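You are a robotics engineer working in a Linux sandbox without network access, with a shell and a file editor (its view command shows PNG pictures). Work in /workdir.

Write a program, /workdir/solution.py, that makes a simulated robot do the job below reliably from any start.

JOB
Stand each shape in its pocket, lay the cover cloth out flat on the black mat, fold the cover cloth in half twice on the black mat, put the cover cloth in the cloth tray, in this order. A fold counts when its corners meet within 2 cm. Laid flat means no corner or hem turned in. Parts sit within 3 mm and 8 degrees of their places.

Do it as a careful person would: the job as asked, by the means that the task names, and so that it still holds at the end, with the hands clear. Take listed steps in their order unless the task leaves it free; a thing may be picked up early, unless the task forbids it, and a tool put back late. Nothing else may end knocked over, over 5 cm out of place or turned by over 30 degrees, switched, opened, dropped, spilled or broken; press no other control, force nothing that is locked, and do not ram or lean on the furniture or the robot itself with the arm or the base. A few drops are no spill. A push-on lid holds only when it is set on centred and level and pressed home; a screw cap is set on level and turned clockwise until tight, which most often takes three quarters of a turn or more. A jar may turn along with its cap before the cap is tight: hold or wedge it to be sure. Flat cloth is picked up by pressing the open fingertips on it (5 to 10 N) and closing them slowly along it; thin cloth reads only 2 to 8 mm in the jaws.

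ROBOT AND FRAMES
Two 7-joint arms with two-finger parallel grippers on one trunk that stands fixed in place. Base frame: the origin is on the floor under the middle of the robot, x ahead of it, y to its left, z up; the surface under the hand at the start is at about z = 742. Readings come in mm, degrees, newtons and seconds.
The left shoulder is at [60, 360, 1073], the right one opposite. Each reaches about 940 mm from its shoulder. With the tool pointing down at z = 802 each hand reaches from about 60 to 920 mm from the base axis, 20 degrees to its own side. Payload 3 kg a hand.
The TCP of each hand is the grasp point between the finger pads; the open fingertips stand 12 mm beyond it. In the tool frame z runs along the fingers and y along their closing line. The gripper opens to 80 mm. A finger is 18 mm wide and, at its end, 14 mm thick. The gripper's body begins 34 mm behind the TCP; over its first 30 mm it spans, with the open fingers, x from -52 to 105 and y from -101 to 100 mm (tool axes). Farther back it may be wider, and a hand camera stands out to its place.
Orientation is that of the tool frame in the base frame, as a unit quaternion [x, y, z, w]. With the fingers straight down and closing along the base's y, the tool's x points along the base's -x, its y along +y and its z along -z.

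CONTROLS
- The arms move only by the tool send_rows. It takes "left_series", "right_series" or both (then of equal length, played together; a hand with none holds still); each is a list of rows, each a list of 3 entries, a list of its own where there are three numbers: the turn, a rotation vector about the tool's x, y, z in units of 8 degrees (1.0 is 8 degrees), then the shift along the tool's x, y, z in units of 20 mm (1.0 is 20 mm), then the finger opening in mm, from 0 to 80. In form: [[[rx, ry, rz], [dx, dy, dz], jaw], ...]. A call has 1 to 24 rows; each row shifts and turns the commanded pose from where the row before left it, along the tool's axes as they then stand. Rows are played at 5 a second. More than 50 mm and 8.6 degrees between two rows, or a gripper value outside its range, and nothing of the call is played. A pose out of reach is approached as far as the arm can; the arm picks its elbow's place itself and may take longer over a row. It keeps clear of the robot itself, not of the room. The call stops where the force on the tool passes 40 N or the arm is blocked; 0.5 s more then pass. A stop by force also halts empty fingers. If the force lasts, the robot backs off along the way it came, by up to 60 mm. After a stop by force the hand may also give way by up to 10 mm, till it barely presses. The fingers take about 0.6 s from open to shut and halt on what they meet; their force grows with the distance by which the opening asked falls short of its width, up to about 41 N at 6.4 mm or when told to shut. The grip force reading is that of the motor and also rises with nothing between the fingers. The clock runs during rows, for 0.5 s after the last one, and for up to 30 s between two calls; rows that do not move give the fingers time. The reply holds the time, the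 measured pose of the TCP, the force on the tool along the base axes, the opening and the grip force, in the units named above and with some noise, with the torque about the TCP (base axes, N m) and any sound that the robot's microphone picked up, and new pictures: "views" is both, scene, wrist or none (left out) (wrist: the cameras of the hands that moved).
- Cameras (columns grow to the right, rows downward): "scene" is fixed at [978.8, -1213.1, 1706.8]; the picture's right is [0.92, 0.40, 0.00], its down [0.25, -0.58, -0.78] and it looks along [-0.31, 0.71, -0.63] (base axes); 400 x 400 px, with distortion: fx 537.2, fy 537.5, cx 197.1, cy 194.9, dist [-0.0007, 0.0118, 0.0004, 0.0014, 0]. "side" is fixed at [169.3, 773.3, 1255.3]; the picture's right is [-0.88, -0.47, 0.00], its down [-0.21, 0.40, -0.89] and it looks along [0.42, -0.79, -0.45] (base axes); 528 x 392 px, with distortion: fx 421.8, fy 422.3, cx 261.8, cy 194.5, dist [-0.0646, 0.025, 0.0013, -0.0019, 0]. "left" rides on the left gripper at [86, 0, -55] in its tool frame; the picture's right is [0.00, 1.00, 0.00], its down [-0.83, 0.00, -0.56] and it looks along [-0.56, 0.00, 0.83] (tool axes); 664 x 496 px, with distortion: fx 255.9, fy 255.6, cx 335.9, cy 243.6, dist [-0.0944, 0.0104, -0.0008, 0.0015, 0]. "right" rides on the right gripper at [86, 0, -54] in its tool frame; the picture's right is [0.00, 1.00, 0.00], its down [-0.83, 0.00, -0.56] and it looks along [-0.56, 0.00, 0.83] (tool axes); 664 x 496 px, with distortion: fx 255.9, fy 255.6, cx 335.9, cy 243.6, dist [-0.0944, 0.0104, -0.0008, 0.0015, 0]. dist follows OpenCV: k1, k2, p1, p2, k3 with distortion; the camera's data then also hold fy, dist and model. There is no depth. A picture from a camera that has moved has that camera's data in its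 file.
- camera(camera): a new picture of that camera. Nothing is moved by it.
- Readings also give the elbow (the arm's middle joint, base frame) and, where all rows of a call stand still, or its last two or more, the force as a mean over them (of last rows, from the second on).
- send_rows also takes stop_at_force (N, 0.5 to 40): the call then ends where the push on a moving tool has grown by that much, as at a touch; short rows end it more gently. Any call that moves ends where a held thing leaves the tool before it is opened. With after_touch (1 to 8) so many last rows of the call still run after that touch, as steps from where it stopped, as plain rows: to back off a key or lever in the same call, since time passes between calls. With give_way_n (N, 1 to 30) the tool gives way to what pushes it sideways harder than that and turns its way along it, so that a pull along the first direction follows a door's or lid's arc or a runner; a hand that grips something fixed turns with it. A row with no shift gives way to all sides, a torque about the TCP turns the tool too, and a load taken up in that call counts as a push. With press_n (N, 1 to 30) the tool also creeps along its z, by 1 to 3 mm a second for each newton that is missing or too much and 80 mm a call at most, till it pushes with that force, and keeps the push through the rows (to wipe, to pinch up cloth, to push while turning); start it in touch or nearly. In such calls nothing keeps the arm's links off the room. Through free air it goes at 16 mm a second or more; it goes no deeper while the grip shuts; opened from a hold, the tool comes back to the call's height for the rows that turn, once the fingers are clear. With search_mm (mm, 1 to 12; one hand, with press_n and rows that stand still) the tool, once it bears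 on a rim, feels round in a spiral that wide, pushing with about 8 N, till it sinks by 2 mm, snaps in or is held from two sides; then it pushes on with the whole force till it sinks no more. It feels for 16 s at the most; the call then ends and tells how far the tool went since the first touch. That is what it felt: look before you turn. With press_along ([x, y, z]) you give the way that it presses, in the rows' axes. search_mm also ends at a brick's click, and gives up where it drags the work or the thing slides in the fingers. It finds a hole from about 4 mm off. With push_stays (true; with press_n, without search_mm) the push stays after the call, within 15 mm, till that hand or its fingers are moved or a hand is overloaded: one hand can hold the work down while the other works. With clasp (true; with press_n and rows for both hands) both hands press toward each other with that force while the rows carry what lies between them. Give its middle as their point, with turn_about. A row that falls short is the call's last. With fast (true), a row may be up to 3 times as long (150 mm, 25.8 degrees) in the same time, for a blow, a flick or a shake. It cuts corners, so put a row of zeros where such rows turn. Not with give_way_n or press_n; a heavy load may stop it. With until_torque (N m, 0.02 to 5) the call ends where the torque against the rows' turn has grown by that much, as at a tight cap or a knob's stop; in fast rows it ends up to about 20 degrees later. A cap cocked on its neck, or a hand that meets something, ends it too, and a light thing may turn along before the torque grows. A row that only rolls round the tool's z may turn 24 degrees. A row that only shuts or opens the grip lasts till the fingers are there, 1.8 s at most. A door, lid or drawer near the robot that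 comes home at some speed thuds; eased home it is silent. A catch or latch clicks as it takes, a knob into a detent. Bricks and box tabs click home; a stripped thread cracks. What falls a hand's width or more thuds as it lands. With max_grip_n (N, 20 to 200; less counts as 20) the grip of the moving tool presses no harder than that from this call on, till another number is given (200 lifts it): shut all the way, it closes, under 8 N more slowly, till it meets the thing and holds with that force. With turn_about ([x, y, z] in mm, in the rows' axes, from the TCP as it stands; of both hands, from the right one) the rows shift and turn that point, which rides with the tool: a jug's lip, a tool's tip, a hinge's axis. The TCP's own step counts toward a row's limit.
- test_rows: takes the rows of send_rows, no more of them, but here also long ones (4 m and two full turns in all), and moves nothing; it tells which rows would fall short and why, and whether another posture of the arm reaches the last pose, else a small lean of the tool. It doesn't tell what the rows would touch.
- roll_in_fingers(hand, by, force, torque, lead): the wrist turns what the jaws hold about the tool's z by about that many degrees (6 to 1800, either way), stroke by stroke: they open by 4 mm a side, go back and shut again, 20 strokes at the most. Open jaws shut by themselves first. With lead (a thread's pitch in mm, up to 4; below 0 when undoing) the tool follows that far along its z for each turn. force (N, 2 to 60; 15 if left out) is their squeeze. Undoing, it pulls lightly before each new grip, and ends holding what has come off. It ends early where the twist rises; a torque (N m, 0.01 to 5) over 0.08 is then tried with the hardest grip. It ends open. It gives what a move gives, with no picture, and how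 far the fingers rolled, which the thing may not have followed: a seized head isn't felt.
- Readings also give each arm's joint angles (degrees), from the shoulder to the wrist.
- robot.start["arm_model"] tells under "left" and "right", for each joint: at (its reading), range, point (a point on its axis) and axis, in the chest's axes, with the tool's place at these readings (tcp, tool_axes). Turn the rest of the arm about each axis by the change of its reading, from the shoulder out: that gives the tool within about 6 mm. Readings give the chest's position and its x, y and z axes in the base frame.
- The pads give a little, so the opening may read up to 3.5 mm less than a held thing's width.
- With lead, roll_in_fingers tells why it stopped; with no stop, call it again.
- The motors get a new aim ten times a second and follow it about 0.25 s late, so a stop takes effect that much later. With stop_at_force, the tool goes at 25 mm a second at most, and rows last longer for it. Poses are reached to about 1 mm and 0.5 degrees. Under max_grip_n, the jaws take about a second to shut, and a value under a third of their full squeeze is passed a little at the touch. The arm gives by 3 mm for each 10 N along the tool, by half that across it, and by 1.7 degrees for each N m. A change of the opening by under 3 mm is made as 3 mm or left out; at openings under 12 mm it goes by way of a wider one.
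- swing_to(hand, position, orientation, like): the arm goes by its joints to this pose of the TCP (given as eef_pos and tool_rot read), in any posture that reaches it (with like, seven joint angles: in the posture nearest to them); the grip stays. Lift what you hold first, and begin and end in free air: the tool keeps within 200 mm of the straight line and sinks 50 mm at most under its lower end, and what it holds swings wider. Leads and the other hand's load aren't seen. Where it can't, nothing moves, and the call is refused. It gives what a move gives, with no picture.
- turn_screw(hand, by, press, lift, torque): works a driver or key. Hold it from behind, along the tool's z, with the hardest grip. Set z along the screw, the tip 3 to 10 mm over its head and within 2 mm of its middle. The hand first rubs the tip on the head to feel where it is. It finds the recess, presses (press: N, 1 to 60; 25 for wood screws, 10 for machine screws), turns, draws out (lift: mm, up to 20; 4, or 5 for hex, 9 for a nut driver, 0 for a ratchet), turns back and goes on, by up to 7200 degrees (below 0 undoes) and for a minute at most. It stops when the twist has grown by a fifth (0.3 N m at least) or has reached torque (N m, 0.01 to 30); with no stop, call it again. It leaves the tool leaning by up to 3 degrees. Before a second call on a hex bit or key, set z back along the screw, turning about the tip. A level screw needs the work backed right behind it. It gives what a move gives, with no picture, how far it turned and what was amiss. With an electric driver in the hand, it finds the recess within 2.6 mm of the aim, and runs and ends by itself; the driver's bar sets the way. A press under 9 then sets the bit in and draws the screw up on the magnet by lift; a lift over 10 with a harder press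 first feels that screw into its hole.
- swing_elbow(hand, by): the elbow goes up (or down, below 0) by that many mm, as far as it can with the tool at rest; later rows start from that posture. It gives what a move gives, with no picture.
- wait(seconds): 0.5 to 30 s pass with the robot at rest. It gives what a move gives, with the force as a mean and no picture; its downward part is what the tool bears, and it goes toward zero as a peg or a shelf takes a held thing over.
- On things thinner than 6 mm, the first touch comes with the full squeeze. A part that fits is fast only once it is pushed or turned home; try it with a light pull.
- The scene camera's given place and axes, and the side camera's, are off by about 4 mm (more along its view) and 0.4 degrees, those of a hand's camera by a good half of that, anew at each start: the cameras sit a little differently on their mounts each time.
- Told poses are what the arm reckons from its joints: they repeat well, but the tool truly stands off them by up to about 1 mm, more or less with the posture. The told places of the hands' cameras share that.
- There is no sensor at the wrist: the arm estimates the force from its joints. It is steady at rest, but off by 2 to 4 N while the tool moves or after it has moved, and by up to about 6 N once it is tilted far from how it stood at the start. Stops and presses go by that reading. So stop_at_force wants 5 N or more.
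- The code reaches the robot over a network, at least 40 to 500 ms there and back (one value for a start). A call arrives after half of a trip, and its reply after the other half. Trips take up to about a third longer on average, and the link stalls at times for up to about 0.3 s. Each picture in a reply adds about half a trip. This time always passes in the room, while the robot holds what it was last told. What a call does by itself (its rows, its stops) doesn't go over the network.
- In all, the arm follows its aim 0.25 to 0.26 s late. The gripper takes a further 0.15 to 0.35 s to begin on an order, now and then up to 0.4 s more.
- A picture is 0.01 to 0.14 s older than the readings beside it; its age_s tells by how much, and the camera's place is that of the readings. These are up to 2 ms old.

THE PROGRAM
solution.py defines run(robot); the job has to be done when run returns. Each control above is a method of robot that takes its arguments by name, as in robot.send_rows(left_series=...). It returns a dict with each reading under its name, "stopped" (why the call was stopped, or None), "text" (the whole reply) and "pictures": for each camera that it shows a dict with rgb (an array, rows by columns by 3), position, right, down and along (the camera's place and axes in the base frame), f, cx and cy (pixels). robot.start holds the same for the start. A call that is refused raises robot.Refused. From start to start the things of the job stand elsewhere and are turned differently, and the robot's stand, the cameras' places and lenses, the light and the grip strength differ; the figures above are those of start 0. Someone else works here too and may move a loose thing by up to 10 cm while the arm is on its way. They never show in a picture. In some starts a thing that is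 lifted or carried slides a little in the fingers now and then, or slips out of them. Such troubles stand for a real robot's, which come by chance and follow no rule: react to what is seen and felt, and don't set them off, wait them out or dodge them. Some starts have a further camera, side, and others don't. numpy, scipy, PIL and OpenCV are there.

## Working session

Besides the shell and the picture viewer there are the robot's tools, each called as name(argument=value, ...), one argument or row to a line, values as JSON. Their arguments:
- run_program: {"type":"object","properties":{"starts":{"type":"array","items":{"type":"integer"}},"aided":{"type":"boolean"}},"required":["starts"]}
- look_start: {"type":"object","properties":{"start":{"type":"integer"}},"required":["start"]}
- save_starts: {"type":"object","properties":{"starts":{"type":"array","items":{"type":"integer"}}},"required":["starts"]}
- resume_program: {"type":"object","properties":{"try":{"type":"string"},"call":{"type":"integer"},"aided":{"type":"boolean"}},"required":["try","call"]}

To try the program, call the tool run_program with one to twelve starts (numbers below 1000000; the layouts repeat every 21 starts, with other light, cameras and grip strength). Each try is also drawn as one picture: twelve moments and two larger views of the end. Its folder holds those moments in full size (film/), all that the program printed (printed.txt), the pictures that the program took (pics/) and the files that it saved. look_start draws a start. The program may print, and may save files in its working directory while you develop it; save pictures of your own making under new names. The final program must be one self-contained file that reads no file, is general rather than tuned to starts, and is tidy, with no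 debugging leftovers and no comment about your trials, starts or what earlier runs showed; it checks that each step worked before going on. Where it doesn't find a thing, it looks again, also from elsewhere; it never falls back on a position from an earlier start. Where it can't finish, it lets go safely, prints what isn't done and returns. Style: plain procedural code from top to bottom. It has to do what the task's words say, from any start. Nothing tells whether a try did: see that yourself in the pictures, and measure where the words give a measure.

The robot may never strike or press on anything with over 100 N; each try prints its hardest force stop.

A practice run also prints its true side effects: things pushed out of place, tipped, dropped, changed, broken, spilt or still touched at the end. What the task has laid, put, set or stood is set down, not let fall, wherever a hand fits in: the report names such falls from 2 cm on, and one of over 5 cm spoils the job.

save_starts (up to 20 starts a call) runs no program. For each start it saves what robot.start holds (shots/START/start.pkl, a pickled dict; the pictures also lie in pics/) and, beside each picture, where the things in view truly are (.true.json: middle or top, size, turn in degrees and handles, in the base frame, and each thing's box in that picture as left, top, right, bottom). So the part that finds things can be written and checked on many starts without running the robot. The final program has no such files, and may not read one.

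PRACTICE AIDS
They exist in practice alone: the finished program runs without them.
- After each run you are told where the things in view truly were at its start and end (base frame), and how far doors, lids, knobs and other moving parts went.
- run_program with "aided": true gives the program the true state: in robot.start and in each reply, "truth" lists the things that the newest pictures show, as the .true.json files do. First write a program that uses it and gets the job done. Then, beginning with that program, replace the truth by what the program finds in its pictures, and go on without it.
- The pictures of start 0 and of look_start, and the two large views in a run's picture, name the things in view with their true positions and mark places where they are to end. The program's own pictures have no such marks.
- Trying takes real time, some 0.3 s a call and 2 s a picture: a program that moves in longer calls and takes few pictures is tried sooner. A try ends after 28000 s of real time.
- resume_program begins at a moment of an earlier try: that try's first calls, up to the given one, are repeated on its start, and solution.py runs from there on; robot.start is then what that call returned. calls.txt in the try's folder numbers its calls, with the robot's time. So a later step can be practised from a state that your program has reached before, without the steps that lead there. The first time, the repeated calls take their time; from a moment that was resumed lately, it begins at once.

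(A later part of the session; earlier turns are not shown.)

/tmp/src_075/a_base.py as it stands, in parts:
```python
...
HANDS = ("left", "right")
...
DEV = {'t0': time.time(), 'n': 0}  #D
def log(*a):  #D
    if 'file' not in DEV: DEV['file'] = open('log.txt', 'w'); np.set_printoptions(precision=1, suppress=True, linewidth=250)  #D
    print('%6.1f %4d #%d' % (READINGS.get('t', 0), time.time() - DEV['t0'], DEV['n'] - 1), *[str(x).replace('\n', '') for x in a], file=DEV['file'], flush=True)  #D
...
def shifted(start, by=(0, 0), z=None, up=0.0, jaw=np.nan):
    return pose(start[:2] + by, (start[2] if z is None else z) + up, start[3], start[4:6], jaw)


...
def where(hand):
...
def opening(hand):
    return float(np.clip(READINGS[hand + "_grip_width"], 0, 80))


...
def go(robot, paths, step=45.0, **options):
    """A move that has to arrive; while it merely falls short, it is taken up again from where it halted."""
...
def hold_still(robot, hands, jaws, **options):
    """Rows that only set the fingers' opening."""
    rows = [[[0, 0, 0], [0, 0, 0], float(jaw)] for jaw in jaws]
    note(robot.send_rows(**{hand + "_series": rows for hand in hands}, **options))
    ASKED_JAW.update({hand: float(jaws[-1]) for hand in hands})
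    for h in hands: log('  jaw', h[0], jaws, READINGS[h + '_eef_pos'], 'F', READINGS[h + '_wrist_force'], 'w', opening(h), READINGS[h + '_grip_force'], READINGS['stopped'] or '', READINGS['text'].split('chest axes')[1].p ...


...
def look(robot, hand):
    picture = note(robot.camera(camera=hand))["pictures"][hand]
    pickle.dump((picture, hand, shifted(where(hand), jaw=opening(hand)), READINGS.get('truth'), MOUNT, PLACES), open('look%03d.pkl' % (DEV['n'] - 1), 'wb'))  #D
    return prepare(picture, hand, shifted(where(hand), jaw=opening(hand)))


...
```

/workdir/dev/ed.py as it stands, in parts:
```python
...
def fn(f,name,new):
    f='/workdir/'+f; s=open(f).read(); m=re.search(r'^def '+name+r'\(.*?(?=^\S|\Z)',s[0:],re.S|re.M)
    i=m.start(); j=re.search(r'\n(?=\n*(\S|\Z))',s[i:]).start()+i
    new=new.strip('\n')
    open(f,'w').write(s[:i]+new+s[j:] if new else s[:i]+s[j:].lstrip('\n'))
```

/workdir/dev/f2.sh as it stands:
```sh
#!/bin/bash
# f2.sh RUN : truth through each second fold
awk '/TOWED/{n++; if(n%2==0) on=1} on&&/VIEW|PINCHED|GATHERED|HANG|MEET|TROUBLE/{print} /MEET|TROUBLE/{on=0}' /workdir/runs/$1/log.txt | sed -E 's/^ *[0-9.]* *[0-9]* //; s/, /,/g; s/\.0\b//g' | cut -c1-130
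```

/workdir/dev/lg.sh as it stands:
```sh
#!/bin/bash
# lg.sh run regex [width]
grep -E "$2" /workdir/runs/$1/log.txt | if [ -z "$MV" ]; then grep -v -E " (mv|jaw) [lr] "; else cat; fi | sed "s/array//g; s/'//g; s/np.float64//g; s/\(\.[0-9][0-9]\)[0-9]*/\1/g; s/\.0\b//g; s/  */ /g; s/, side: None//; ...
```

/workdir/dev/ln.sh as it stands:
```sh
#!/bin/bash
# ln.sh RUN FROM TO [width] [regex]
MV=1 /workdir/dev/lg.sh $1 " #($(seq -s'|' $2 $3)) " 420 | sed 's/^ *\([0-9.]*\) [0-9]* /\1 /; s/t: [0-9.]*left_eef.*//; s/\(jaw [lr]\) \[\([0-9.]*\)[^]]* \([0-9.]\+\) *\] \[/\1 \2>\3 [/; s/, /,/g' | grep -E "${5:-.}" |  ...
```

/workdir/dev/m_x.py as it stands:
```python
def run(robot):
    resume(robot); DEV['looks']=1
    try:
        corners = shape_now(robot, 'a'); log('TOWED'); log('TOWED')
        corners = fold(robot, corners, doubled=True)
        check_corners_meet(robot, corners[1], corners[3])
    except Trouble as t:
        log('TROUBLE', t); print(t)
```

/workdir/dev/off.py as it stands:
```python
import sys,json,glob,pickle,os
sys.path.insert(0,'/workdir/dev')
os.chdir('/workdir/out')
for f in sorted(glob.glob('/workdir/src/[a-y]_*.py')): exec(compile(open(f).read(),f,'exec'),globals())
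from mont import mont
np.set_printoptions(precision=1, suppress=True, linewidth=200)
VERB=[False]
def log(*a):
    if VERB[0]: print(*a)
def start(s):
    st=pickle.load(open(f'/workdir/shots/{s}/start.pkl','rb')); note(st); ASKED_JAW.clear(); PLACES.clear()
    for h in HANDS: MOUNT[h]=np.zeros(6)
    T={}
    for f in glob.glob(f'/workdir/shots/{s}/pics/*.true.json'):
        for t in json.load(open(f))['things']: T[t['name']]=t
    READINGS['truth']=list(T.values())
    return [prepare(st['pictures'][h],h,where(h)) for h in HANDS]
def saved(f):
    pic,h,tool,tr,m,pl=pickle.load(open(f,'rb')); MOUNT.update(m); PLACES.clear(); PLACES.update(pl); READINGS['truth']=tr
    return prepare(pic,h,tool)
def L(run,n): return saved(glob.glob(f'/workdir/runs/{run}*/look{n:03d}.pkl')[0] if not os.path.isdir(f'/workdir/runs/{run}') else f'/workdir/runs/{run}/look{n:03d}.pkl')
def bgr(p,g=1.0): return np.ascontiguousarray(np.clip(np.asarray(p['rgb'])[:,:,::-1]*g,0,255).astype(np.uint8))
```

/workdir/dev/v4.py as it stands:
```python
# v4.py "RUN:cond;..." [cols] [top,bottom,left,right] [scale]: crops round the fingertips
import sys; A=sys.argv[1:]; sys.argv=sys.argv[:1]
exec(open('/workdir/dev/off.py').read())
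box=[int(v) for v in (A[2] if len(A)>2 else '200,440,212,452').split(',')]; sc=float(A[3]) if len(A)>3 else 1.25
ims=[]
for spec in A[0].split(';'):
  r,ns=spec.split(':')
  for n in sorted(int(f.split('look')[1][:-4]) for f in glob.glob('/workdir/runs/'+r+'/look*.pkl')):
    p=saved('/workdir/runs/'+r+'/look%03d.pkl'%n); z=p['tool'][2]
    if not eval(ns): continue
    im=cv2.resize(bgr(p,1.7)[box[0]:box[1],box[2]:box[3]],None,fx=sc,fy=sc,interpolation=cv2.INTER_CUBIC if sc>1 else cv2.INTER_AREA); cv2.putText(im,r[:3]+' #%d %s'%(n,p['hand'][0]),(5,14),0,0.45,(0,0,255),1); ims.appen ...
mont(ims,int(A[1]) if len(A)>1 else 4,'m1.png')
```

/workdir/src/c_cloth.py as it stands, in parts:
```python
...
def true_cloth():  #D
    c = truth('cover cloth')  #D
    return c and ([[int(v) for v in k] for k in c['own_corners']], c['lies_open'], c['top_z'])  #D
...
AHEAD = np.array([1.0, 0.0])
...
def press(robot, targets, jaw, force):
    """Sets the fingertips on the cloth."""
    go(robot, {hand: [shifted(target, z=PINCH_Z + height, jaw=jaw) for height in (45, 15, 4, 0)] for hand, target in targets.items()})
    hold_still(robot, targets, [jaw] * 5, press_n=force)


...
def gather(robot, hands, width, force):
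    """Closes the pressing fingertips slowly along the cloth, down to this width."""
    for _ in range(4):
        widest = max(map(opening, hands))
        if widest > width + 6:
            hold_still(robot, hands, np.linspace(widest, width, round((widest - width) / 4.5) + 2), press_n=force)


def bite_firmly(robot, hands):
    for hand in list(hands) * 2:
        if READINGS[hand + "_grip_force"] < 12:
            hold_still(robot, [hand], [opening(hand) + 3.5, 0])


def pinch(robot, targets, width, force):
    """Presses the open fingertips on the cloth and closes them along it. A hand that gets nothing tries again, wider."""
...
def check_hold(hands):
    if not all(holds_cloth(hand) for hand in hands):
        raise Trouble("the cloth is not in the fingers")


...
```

```bash
cd /workdir; for r in 057_start0 057_start16 062_start6 063_start6 064_start6 065_start6 066_start6 067_start6 068_start6 069_start6 070_start6 071_start6 074_start13 075_start6; do f=runs/$r/log.txt; echo "== $r"; grep -E 'jaw l |HANG|GATHERED|PINCHED' $f | tac | awk '/HANG/{n++} n<=1' | tac | sed -E 's/^ *[0-9.]* *[0-9]* //; s/, /,/g; s/\.0\b//g; s/np.float64//g; s/\[[0-9. ]{25,}\]/[..]/' | grep -v '\[32\]' | cut -c1-110 | tail -8; done
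```

```text
== 057_start0
#354   jaw l [42,42,42,42,42] [458.5,-194.6,758.2] F [-1.1,2.4,13.2] w 42 0.1  
#355   jaw l [..] [459.5,-194.9,758] F [-0.5,0.6,15.2] w 10.3 2.4  
#356   jaw l [0] [456.8,-192.9,758.3] F [2.7,-1.3,4.4] w 2 24.9  
#356 PINCHED [2,2.8] ([[439,-27,749],[446,-23,748],[453,-375,743],[445,-364,744]],0.47,762)
#361 HANG ([[368,-19,778],[423,-124,744],[374,-151,717],[366,-33,774]],0.11,961)
== 057_start16
#430   jaw l [42,42,42,42,42] [427.7,-74.7,758.3] F [-3.1,2.9,14.2] w 42.1 0.3  stops so far: 39,the hardest a
#431   jaw l [..] [428.7,-74.9,758.5] F [-1.4,0.3,1.7] w 10.8 0.1 stopped in row 8 (left hand): the held thing
#432   jaw l [0] [428.5,-75.1,758.4] F [-0.9,0.1,2.9] w 2.4 2.1  stops so far: 39,the hardest at 40 N
#433   jaw l [5.9,0] [428.3,-75.1,758.4] F [-1,0,2.6] w 2.2 19.9  stops so far: 39,the hardest at 40 N
#434 PINCHED [2.2,1.9] ([[417,-246,747],[420,-250,743],[418,104,743],[410,92,745]],0.47,765)
#439 HANG ([[212,90,776],[190,-108,694],[291,-91,743],[209,73,776]],0.12,961)
== 062_start6
#19   jaw l [41,41,41,41,41] [731.4,-79.6,757.1] F [-1.1,-1.5,0.2] w 40.8 0.1  
#20   jaw l [..] [731.4,-79.8,754.9] F [1.9,-0.4,9.8] w 37.2 1.1  
#21   jaw l [..] [732.6,-81,755.6] F [-0.2,-0.1,1.6] w 10 0.4 stopped in row 7 (left hand): the held thing lef
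#22   jaw l [0] [733,-81.3,755.6] F [-0.9,0.9,3.6] w 1.6 35.9  
#22 PINCHED [1.6,2.2] ([[922,-74,744],[555,-101,747],[553,-103,743],[920,-75,743]],0.48,759)
#30 HANG ([[487,-65,789],[449,-65,794],[447,-154,724],[468,-227,724]],0.11,956)
== 063_start6
#3   jaw l [76,76,76,76,76] [738.4,-92.8,757.9] F [-2.4,2.2,8] w 76 0.3  
#4   jaw l [..] [737.9,-94.3,758] F [-1.3,1.6,7.9] w 34.4 0.5  
#4 GATHERED ([[904,-66,744],[573,-91,746],[570,-94,743],[901,-68,743]],0.45,771)
#7   jaw l [..] [738.5,-94.9,758] F [-0.9,0.6,11.5] w 13.2 10.7  
#7 GATHERED ([[893,-67,744],[584,-90,746],[581,-93,743],[891,-69,743]],0.42,773)
#8   jaw l [0] [737.8,-92.8,758.1] F [0.8,-2.4,3.8] w 11.6 31.6  
== 064_start6
#3   jaw l [np.int64(76),np.int64(76),np.int64(76),np.int64(76),np.int64(76)] [737.3,-92.7,757.9] F [-0.6,2.5,
#4   jaw l [..] [737.2,-94.8,757.8] F [-2,-0.9,7.1] w 10.4 2.3  
#5   jaw l [0] [736.5,-93.1,758] F [1,-2.7,5.1] w 3 35.5  
#5 PINCHED [3,2.8] ([[890,-66,744],[586,-93,747],[580,-97,743],[889,-68,743]],0.42,777)
#10 HANG ([[477,-71,793],[463,-77,788],[470,-84,776],[473,-79,792]],0.05,973)
#40 PINCHED [11] ([[771,-212,743],[764,-202,748],[757,-185,743],[768,-212,744]],0.25,767)
== 065_start6
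#3   jaw l [np.int64(76),np.int64(76),np.int64(76),np.int64(76),np.int64(76)] [731,-92.9,757.6] F [-1.2,2.3,6.
#4   jaw l [..] [731.1,-94.4,757.7] F [0.1,-1.3,8.2] w 10.4 3.3  
#5   jaw l [0] [730.3,-92.9,757.9] F [0.9,-0.6,3.5] w 3.2 35.6  
#5 PINCHED [3.2,2.8] ([[886,-67,744],[589,-88,746],[583,-92,743],[885,-69,743]],0.41,775)
#10 HANG ([[472,-73,790],[461,-67,803],[465,-77,786],[469,-78,787]],0.05,974)
== 066_start6
#3   jaw l [np.int64(76),np.int64(76),np.int64(76),np.int64(76),np.int64(76)] [732.6,-93.3,757.6] F [-1.3,2,9.
#4   jaw l [..] [732.1,-94,757.6] F [1.3,0.1,8.2] w 11.2 0.4  
#5   jaw l [0] [731.3,-92.5,758.4] F [0.8,-1.1,3.9] w 3.2 35.6  
#5 PINCHED [3.2,2.8] ([[888,-68,744],[600,-83,746],[581,-91,743],[886,-69,743]],0.42,777)
#9 HANG ([[470,-81,785],[460,-72,801],[463,-86,783],[469,-88,783]],0.05,972)
== 067_start6
#19 PINCHED [3.2] ([[751,-190,743],[755,-193,751],[754,-184,744],[745,-186,743]],0.22,773)
== 068_start6
#6 PINCHED [2.4] ([[922,-88,744],[557,-118,747],[554,-121,743],[919,-88,743]],0.47,766)
#9   jaw l [70,70,70,70,70] [730.5,-96.9,757.5] F [0.5,0.8,7] w 70.2 0.3  
#11   jaw l [..] [730.2,-97.2,757.5] F [-0.9,-0.6,8.4] w 43.6 0.6  
#11 GATHERED ([[910,-78,744],[568,-108,746],[565,-111,743],[908,-79,743]],0.45,770)
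#13   jaw l [..] [730.3,-97.6,757.8] F [-2.1,-0.9,7.6] w 12 5.5  
#13 GATHERED ([[892,-65,744],[585,-96,746],[573,-102,743],[900,-72,743]],0.43,774)
#14   jaw l [0] [729.4,-97.4,757.7] F [-1.5,-1.4,4.1] w 2.8 30.5  
#18 HANG ([[466,-83,770],[461,-74,803],[464,-89,782],[467,-105,752]],0.05,970)
== 069_start6
#7 PINCHED [3.6] ([[592,-80,763],[598,-86,762],[594,-83,776],[587,-78,754]],0.22,780)
#20 PINCHED [3.6] ([[591,-81,773],[596,-84,760],[590,-78,775],[585,-84,756]],0.22,786)
== 070_start6
#6 PINCHED [2.4] ([[922,-79,744],[554,-109,747],[551,-112,743],[919,-80,743]],0.48,762)
#9   jaw l [np.int64(44),np.int64(44),np.int64(44),np.int64(44),np.int64(44)] [735.7,-92.1,757.8] F [-0.4,1.8,
#10   jaw l [..] [735.9,-93.2,757.6] F [-0.7,-0.1,9.7] w 10.8 2.3  
#11   jaw l [0] [735.3,-91.5,757.9] F [1.6,0.4,3.1] w 2 29.8  
#11 PINCHED [2] ([[906,-68,744],[571,-96,747],[558,-104,743],[915,-78,743]],0.47,766)
#15 HANG ([[462,-90,770],[458,-86,773],[491,-156,740],[522,-164,743]],0.09,958) [0.3,0.5,-1.7]
== 071_start6
#6 PINCHED [2.4] ([[922,-80,744],[553,-108,747],[551,-111,743],[920,-81,743]],0.48,761)
#8   jaw l [80,80,80,80,80] [736.3,-93,757.9] F [-0.2,2.3,5.4] w 79.8 0  
#9   jaw l [..] [736,-93.9,757.7] F [-0.3,0.6,5.6] w 40.4 0.5  
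#10 GATHERED ([[905,-67,744],[572,-90,746],[569,-93,743],[903,-68,743]],0.46,768)
#12   jaw l [(42),(37),(32),(27),(22),(17),(12),0] [735.1,-93.6,760.4] F [0.7,0.7,5.9] w 5 32.7  
#17 HANG ([[469,-66,786],[461,-63,795],[464,-68,783],[467,-69,785]],0.05,971) [1.1,-0.2,-2.3]
== 074_start13
#31   jaw l [78,78,78,78,78] [577.7,-92.1,756.8] F [2.1,3,5.5] w 77.8 0  
#32   jaw l [..] [577.2,-93.1,756.9] F [3,1.5,4.5] w 41 0.8  
#33 GATHERED ([[745,-75,744],[744,-76,743],[408,-81,744],[413,-81,745]],0.46,766)
#35   jaw l [(42),(37),(32),(27),(22),(17),(12),0] [577,-92.1,758.9] F [2.4,1.4,0] w 4 9.5  
#36   jaw l [7.5,0] [577.1,-92.1,758.7] F [2.5,1.3,-1.3] w 3.6 23.6  
#36 PINCHED [3.6,2.9] ([[728,-63,743],[728,-65,743],[423,-68,744],[427,-69,746]],0.44,777)
#38 HANG ([[317,-64,787],[316,-69,785],[308,-67,783],[304,-68,789]],0.06,973) [0.1,1,-0.7]
#71 PINCHED [3.6] ([[386,-263,743],[378,-269,743],[379,-263,745],[385,-267,747]],0.24,768)
== 075_start6
#339 PINCHED [2.6] ([[914,-58,743],[548,-67,748],[543,-68,743],[913,-57,743]],0.48,759)
#341   jaw l [78,78,78,78,78] [728.6,-57.8,756.2] F [-0.2,-0.5,5.8] w 78.2 0  stops so far: 1,the hardest at 4
#342   jaw l [..] [728.5,-57.9,756.2] F [-0.1,1.4,5.3] w 40.2 0.7  stops so far: 1,the hardest at 40 N
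#342 GATHERED ([[897,-45,744],[566,-50,748],[561,-51,743],[897,-44,743]],0.46,765)
#344   jaw l [(42),(37),(32),(27),(22),(17),(12),0] [728.3,-57.6,756.4] F [1.1,-0.6,2] w 3.8 32.1  stops so fa
#344 PINCHED [3.8,2.6] ([[880,-33,744],[579,-40,748],[573,-40,743],[880,-32,743]],0.43,774)
#346 HANG ([[469,-34,789],[451,-35,791],[462,-33,785],[463,-36,785]],0.05,971) [1.5,-1.6,-0.6]
#377 PINCHED [3] ([[893,-236,743],[893,-232,749],[894,-229,745],[891,-233,744]],0.23,770)
```

```bash
cd /workdir; cat > /tmp/e.py <<'EOF'
import sys; sys.path.insert(0,'dev')
from ed import *
fn('src/c_cloth.py','pinch_doubled','''
def pinch_doubled(robot, targets):
    """Pinches the cloth's fold with the right hand and its two hems with the left.

    The lower hem only rises along with the upper one if the fingers gather both from far apart.
    """
    pinch(robot, {"right": targets["right"]}, 46, 9)
    press(robot, {"left": shifted(targets["left"], 3 * AHEAD)}, 80, 8)
    for width in (62, 42, 26):
        gather(robot, ["left"], width, 8)
        if DEV.get('looks'): look(robot, 'left')  #D
        log('GATHERED', true_cloth())  #D
    go(robot, {"left": shifted(where("left"), up=4)})
    hold_still(robot, ["left"], [24, 20, 16, 12, 0])
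    bite_firmly(robot, ["left"])
    if DEV.get('looks'): look(robot, 'left')  #D
    log('PINCHED', [opening(h) for h in targets], true_cloth())  #D
    check_hold(HANDS)
''')
EOF
python3 /tmp/e.py; dev/rs.sh 077_start9 163 dev/m_x.py
```

```text
1798 solution.py
```

resume_program(
  try="077_start9",
  call=163,
  aided=true,
)

```text
start 9: the program ran to its end; ended at 326 s after 34 calls; force stops 0; side effects: none; picture: runs/082_start9/film.png
truly, at the start (base frame, mm): shape board middle [791.0, 302.0, 750.0], turned 121.0 degrees; square prism middle [570.0, 311.0, 762.0], turned 44.0 degrees; thick cylinder middle [508.0, 276.0, 758.0], turned -99.0 degrees; hexagonal prism middle [573.0, 213.0, 761.0], turned 175.0 degrees; triangular prism middle [495.0, 375.0, 760.0], turned 155.0 degrees; thin cylinder middle [636.0, 219.0, 765.0], turned -152.0 degrees; flat slab middle [487.0, 205.0, 758.0], turned -113.0 degrees; diamond prism middle [555.0, 457.0, 760.0], turned 86.0 degrees; oval prism middle [597.0, 374.0, 759.0], turned -108.0 degrees; cover cloth middle [673.0, -42.0, 763.0], its own corners [[542.0, -13.0, 752.0], [644.0, -115.0, 743.0], [698.0, -39.0, 797.0], [692.0, 82.0, 743.0]], 28% lying open; black mat top [680.0, -70.0, 742.0], turned -90.0 degrees; cloth tray top [708.0, -458.0, 744.0], turned -81.0 degrees; cloth tray middle [708.0, -458.0, 757.0], turned -81.0 degrees
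truly, at the end (base frame, mm): shape board middle [791.0, 302.0, 750.0], turned 121.0 degrees; square prism middle [570.0, 311.0, 762.0], turned 44.0 degrees; thick cylinder middle [508.0, 276.0, 758.0], turned -99.0 degrees; hexagonal prism middle [573.0, 213.0, 761.0], turned 175.0 degrees; triangular prism middle [495.0, 375.0, 760.0], turned 155.0 degrees; thin cylinder middle [636.0, 219.0, 765.0], turned -152.0 degrees; flat slab middle [487.0, 205.0, 758.0], turned -113.0 degrees; diamond prism middle [555.0, 457.0, 760.0], turned 86.0 degrees; oval prism middle [597.0, 374.0, 759.0], turned -108.0 degrees; cover cloth middle [621.0, -32.0, 745.0], its own corners [[544.0, 68.0, 751.0], [531.0, 56.0, 743.0], [533.0, 55.0, 743.0], [553.0, 65.0, 743.0]], 26% lying open; black mat top [680.0, -70.0, 742.0], turned -90.0 degrees; cloth tray top [708.0, -458.0, 744.0], turned -81.0 degrees; cloth tray middle [708.0, -458.0, 757.0], turned -81.0 degrees
the fold is not neat
```

```bash
cd /workdir; dev/f2.sh 082_start9 | head -30;  python3 dev/v4.py "082_start9:z<810" 2 "150,440,150,520" 1.4
```

```text
#11 PINCHED [2.6] ([[497,36,750],[498,35,743],[867,35,743],[860,39,743]],0.48,759)
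#15 GATHERED ([[505,43,749],[506,41,743],[860,41,743],[852,45,743]],0.47,761)
#17 GATHERED ([[515,51,749],[515,49,743],[851,49,743],[843,53,743]],0.46,769)
#19 GATHERED ([[524,59,749],[524,56,743],[842,56,743],[834,59,743]],0.45,773)
#22 PINCHED [2.6,2.6] ([[531,63,750],[525,57,743],[841,57,743],[832,61,743]],0.44,774)
#24 HANG ([[398,67,796],[403,50,777],[409,47,771],[410,63,796]],0.07,973) [-1.3,0.5,0.9]
#34 VIEW ([[544,68,751],[531,56,743],[533,55,743],[553,65,743]],0.26,771)
#34 TROUBLE the fold is not neat
```

View /workdir/out/m1.png

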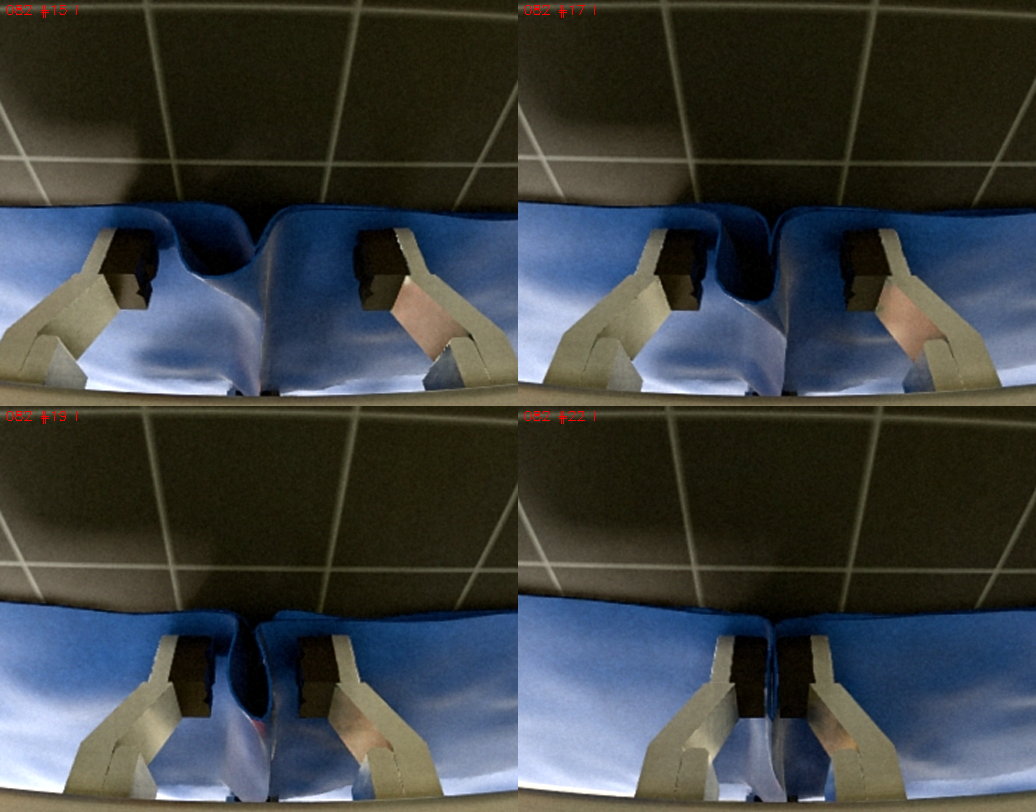

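```bash
cd /workdir; python3 dev/v4.py "079_start9:z<810;075_start6:z<770 and p['hand']=='left';074_start13:z<770 and p['hand']=='left';071_start6:z<770;068_start6:z<770;070_start6:z<770" 4 "170,420,170,500" 0.9; dev/f2.sh 079_start9 | head
```

```text
#11 PINCHED [2.6] ([[497,34,750],[498,33,743],[867,37,743],[859,41,743]],0.48,759)
#16 GATHERED 67.2 ([[501,38,749],[502,36,743],[863,39,743],[856,43,743]],0.47,761)
#22 GATHERED 23.4 ([[514,49,749],[514,46,743],[852,49,743],[844,53,743]],0.46,761)
#24 PINCHED [11.2,2.6] ([[518,51,750],[515,47,743],[852,49,743],[844,53,743]],0.45,762)
#26 HANG ([[412,56,788],[371,-46,727],[393,-59,715],[417,40,773]],0.09,958) [-1.9,0.4,0.5]
#36 VIEW ([[532,53,748],[475,-109,749],[471,-118,749],[516,40,745]],0.28,770)
#36 TROUBLE the fold is not neat
```

View /workdir/out/m1.png

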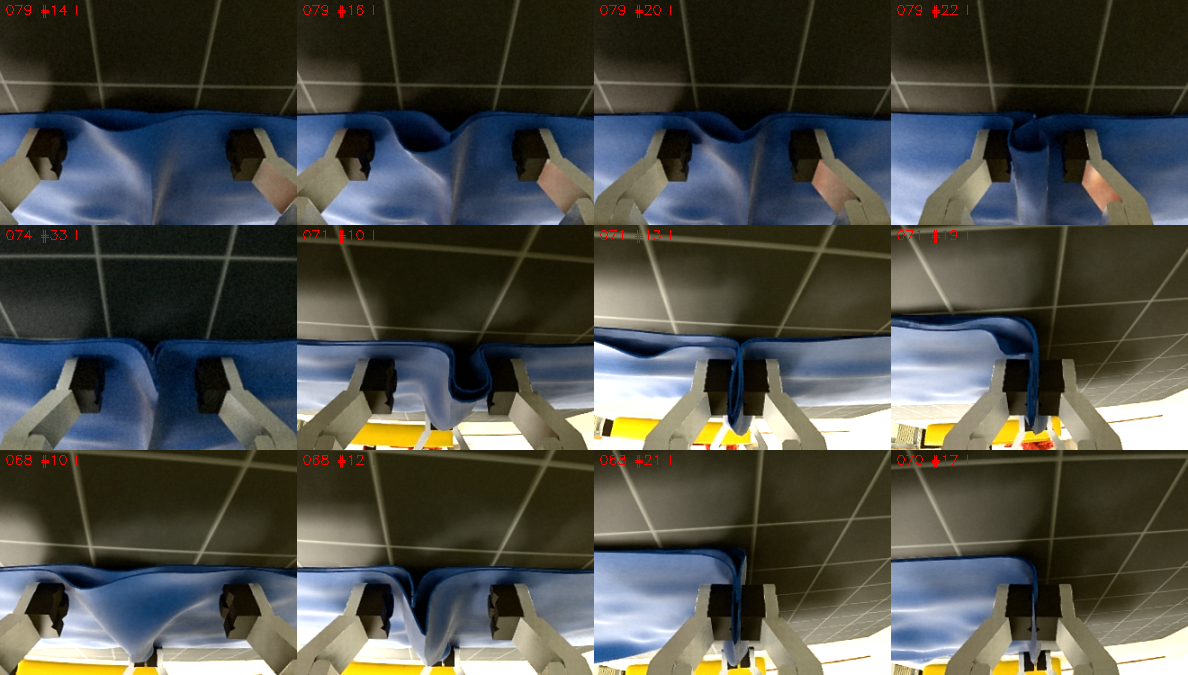

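```bash
cd /workdir; cat > /tmp/e.py <<'EOF'
import sys; sys.path.insert(0,'dev')
from ed import *
fn('src/c_cloth.py','pinch_doubled','''
def pinch_doubled(robot, targets):
    """Pinches the cloth's fold with the right hand and its two hems with the left.

    The lower hem only rises along with the upper one if the fingers gather both from far apart.
    """
    pinch(robot, {"right": targets["right"]}, 46, 9)
    press(robot, {"left": shifted(targets["left"], (3, 5))}, 58, 7)
    if DEV.get('looks'): look(robot, 'left')  #D
    for width in (44, 22):
        gather(robot, ["left"], width, 7)
        if DEV.get('looks'): look(robot, 'left')  #D
        log('GATHERED', true_cloth())  #D
    go(robot, {"left": shifted(where("left"), up=4)})
    hold_still(robot, ["left"], [20, 16, 12, 0])
    bite_firmly(robot, ["left"])
    if DEV.get('looks'): look(robot, 'left')  #D
    log('PINCHED', [opening(h) for h in targets], true_cloth())  #D
    check_hold(HANDS)
''')
EOF
python3 /tmp/e.py; dev/rs.sh 077_start9 163 dev/m_x.py
```

```text
1799 solution.py
```

resume_program(
  try="077_start9",
  call=163,
  aided=true,
)

```text
start 9: the program ran to its end; ended at 322 s after 33 calls; force stops 0; side effects: none; picture: runs/083_start9/film.png
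truly, at the start (base frame, mm): shape board middle [791.0, 302.0, 750.0], turned 121.0 degrees; square prism middle [570.0, 311.0, 762.0], turned 44.0 degrees; thick cylinder middle [508.0, 276.0, 758.0], turned -99.0 degrees; hexagonal prism middle [573.0, 213.0, 761.0], turned 175.0 degrees; triangular prism middle [495.0, 375.0, 760.0], turned 155.0 degrees; thin cylinder middle [636.0, 219.0, 765.0], turned -152.0 degrees; flat slab middle [487.0, 205.0, 758.0], turned -113.0 degrees; diamond prism middle [555.0, 457.0, 760.0], turned 86.0 degrees; oval prism middle [597.0, 374.0, 759.0], turned -108.0 degrees; cover cloth middle [673.0, -42.0, 763.0], its own corners [[542.0, -13.0, 752.0], [644.0, -115.0, 743.0], [698.0, -39.0, 797.0], [692.0, 82.0, 743.0]], 28% lying open; black mat top [680.0, -70.0, 742.0], turned -90.0 degrees; cloth tray top [708.0, -458.0, 744.0], turned -81.0 degrees; cloth tray middle [708.0, -458.0, 757.0], turned -81.0 degrees
truly, at the end (base frame, mm): shape board middle [791.0, 302.0, 750.0], turned 121.0 degrees; square prism middle [570.0, 311.0, 762.0], turned 44.0 degrees; thick cylinder middle [508.0, 276.0, 758.0], turned -99.0 degrees; hexagonal prism middle [573.0, 213.0, 761.0], turned 175.0 degrees; triangular prism middle [495.0, 375.0, 760.0], turned 155.0 degrees; thin cylinder middle [636.0, 219.0, 765.0], turned -152.0 degrees; flat slab middle [487.0, 205.0, 758.0], turned -113.0 degrees; diamond prism middle [555.0, 457.0, 760.0], turned 86.0 degrees; oval prism middle [597.0, 374.0, 759.0], turned -108.0 degrees; cover cloth middle [599.0, -60.0, 746.0], its own corners [[517.0, 43.0, 747.0], [462.0, -70.0, 745.0], [464.0, -74.0, 743.0], [535.0, 55.0, 743.0]], 29% lying open; black mat top [680.0, -70.0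, 742.0], turned -90.0 degrees; cloth tray top [708.0, -458.0, 744.0], turned -81.0 degrees; cloth tray middle [708.0, -458.0, 757.0], turned -81.0 degrees
the fold is not neat
```

```bash
cd /workdir; dev/f2.sh 083_start9 | head -30;  python3 dev/v4.py "083_start9:z<810" 4 "170,420,170,500" 0.9
```

```text
#11 PINCHED [2.6] ([[497,35,750],[498,33,743],[867,38,743],[860,42,743]],0.48,759)
#16 GATHERED ([[503,41,749],[504,39,743],[863,42,743],[855,45,743]],0.47,760)
#18 GATHERED ([[514,50,749],[515,48,743],[853,51,743],[845,54,743]],0.45,761)
#21 PINCHED [10.9,2.6] ([[514,50,750],[514,48,743],[852,51,743],[838,58,743]],0.45,761)
#23 HANG ([[394,42,771],[404,-50,726],[425,-62,717],[401,45,788]],0.1,958) [-1.9,0.8,0.1]
#33 VIEW ([[517,43,747],[462,-70,745],[464,-74,743],[535,55,743]],0.29,762)
#33 TROUBLE the fold is not neat
```

View /workdir/out/m1.png

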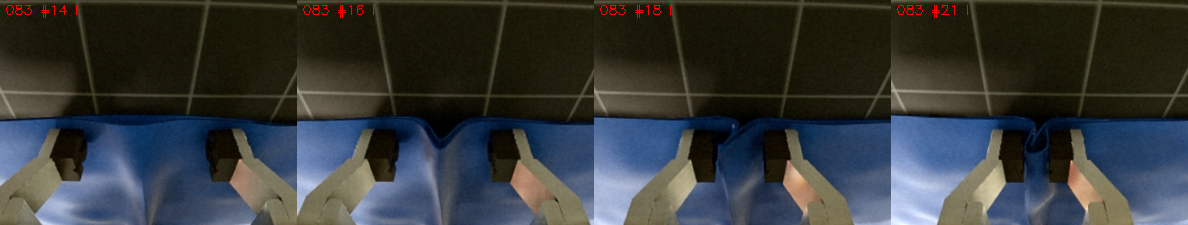

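```bash
cd /workdir; cat > /tmp/e.py <<'EOF'
import sys; sys.path.insert(0,'dev')
from ed import *
fn('src/c_cloth.py','pinch_doubled','''
def pinch_doubled(robot, targets):
    """Pinches the cloth's fold with the right hand and its two hems with the left.

    The lower hem only rises along with the upper one if the fingers gather both from far apart.
    """
    pinch(robot, {"right": targets["right"]}, 46, 9)
    press(robot, {"left": shifted(targets["left"], (3, 5))}, 58, 7)
    gather(robot, ["left"], 36, 7)
    if DEV.get('looks'): look(robot, 'left')  #D
    log('GATHERED', true_cloth())  #D
    go(robot, {"left": shifted(where("left"), up=6)})
    hold_still(robot, ["left"], [32, 26, 20, 16])
    if DEV.get('looks'): look(robot, 'left')  #D
    hold_still(robot, ["left"], [12, 0])
    bite_firmly(robot, ["left"])
    if DEV.get('looks'): look(robot, 'left')  #D
    log('PINCHED', [opening(h) for h in targets], true_cloth())  #D
    check_hold(HANDS)
''')
EOF
python3 /tmp/e.py; dev/rs.sh 077_start9 163 dev/m_x.py
```

```text
1799 solution.py
```

resume_program(
  try="077_start9",
  call=163,
  aided=true,
)

```text
start 9: the program ran to its end; ended at 330 s after 35 calls; force stops 0; side effects: none; picture: runs/084_start9/film.png
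truly, at the start (base frame, mm): shape board middle [791.0, 302.0, 750.0], turned 121.0 degrees; square prism middle [570.0, 311.0, 762.0], turned 44.0 degrees; thick cylinder middle [508.0, 276.0, 758.0], turned -99.0 degrees; hexagonal prism middle [573.0, 213.0, 761.0], turned 175.0 degrees; triangular prism middle [495.0, 375.0, 760.0], turned 155.0 degrees; thin cylinder middle [636.0, 219.0, 765.0], turned -152.0 degrees; flat slab middle [487.0, 205.0, 758.0], turned -113.0 degrees; diamond prism middle [555.0, 457.0, 760.0], turned 86.0 degrees; oval prism middle [597.0, 374.0, 759.0], turned -108.0 degrees; cover cloth middle [673.0, -42.0, 763.0], its own corners [[542.0, -13.0, 752.0], [644.0, -115.0, 743.0], [698.0, -39.0, 797.0], [692.0, 82.0, 743.0]], 28% lying open; black mat top [680.0, -70.0, 742.0], turned -90.0 degrees; cloth tray top [708.0, -458.0, 744.0], turned -81.0 degrees; cloth tray middle [708.0, -458.0, 757.0], turned -81.0 degrees
truly, at the end (base frame, mm): shape board middle [791.0, 302.0, 750.0], turned 121.0 degrees; square prism middle [570.0, 311.0, 762.0], turned 44.0 degrees; thick cylinder middle [508.0, 276.0, 758.0], turned -99.0 degrees; hexagonal prism middle [573.0, 213.0, 761.0], turned 175.0 degrees; triangular prism middle [495.0, 375.0, 760.0], turned 155.0 degrees; thin cylinder middle [636.0, 219.0, 765.0], turned -152.0 degrees; flat slab middle [487.0, 205.0, 758.0], turned -113.0 degrees; diamond prism middle [555.0, 457.0, 760.0], turned 86.0 degrees; oval prism middle [597.0, 374.0, 759.0], turned -108.0 degrees; cover cloth middle [613.0, -40.0, 745.0], its own corners [[521.0, 49.0, 750.0], [521.0, 44.0, 743.0], [520.0, 41.0, 743.0], [534.0, 50.0, 743.0]], 26% lying open; black mat top [680.0, -70.0, 742.0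], turned -90.0 degrees; cloth tray top [708.0, -458.0, 744.0], turned -81.0 degrees
```

```bash
cd /workdir; dev/f2.sh 084_start9 | head -30; dev/ln.sh 084_start9 12 22 130 "jaw l|mv l" | head;  python3 dev/v4.py "084_start9:z<850" 4 "170,420,170,500" 0.9
```

```text
#11 PINCHED [2.6] ([[497,36,750],[498,34,743],[867,36,743],[860,40,743]],0.48,759)
#15 GATHERED ([[508,46,749],[508,43,743],[858,44,743],[850,48,743]],0.47,761)
#20 PINCHED [3.5,2.6] ([[508,46,749],[509,44,743],[855,47,743],[847,51,743]],0.46,761)
#22 HANG ([[397,45,771],[405,41,766],[409,44,763],[414,46,773]],0.06,956) [-0.9,0.2,1.4]
#32 VIEW ([[521,49,750],[521,44,743],[520,41,743],[534,50,743]],0.26,760)
#35 MEET 3.746175003736779 [519.7  50.5] [517.8  47.3] (16,[[0,-5,-7],[-1,-8,-7],[13,1,-7]])
290.8 #12 mv l [681,45,759,-89,0,-4,58] err [-0.1 0.3 -0.4 -0.1 -0. -0. ] F [-0.2,0.1,0.6] w 58.2 0.1 q [6,54,23,90,-24,40,-50] 
292.4 #13 jaw l 58>58 [681.3,45.2,756.4] F [-2,0.8,7] w 58.2 0.7 
295.7 #14 jaw l 58.2>36. [681.7,44.6,756.7] F [0.5,0.4,7.9] w 34.9 0 
296.6 #16 mv l [682,45,763,-89,0,-4,36] err [-0.9 0.2 -3.3 0. -0.2 -0.1] F [-0.4,1,1.3] w 34.9 0 q [7,54,23,90,-24,40,-50] 
298.2 #17 jaw l 32>16 [680.8,45.1,759.3] F [-0.4,0.9,1] w 15.7 0 
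300 #19 jaw l 12>0 [680.6,45.1,759.6] F [-0.5,0.9,1.2] w 3.5 34.1 
305.4 #21 mv l [411,40,955,-90,0,-4,0] err [-0. 0.1 -1.1 0.1 0. 0.2] F [-0.6,-0.4,1.3] w 3.5 34.1 q [0,-4,42,142,9,39,-54] 
```

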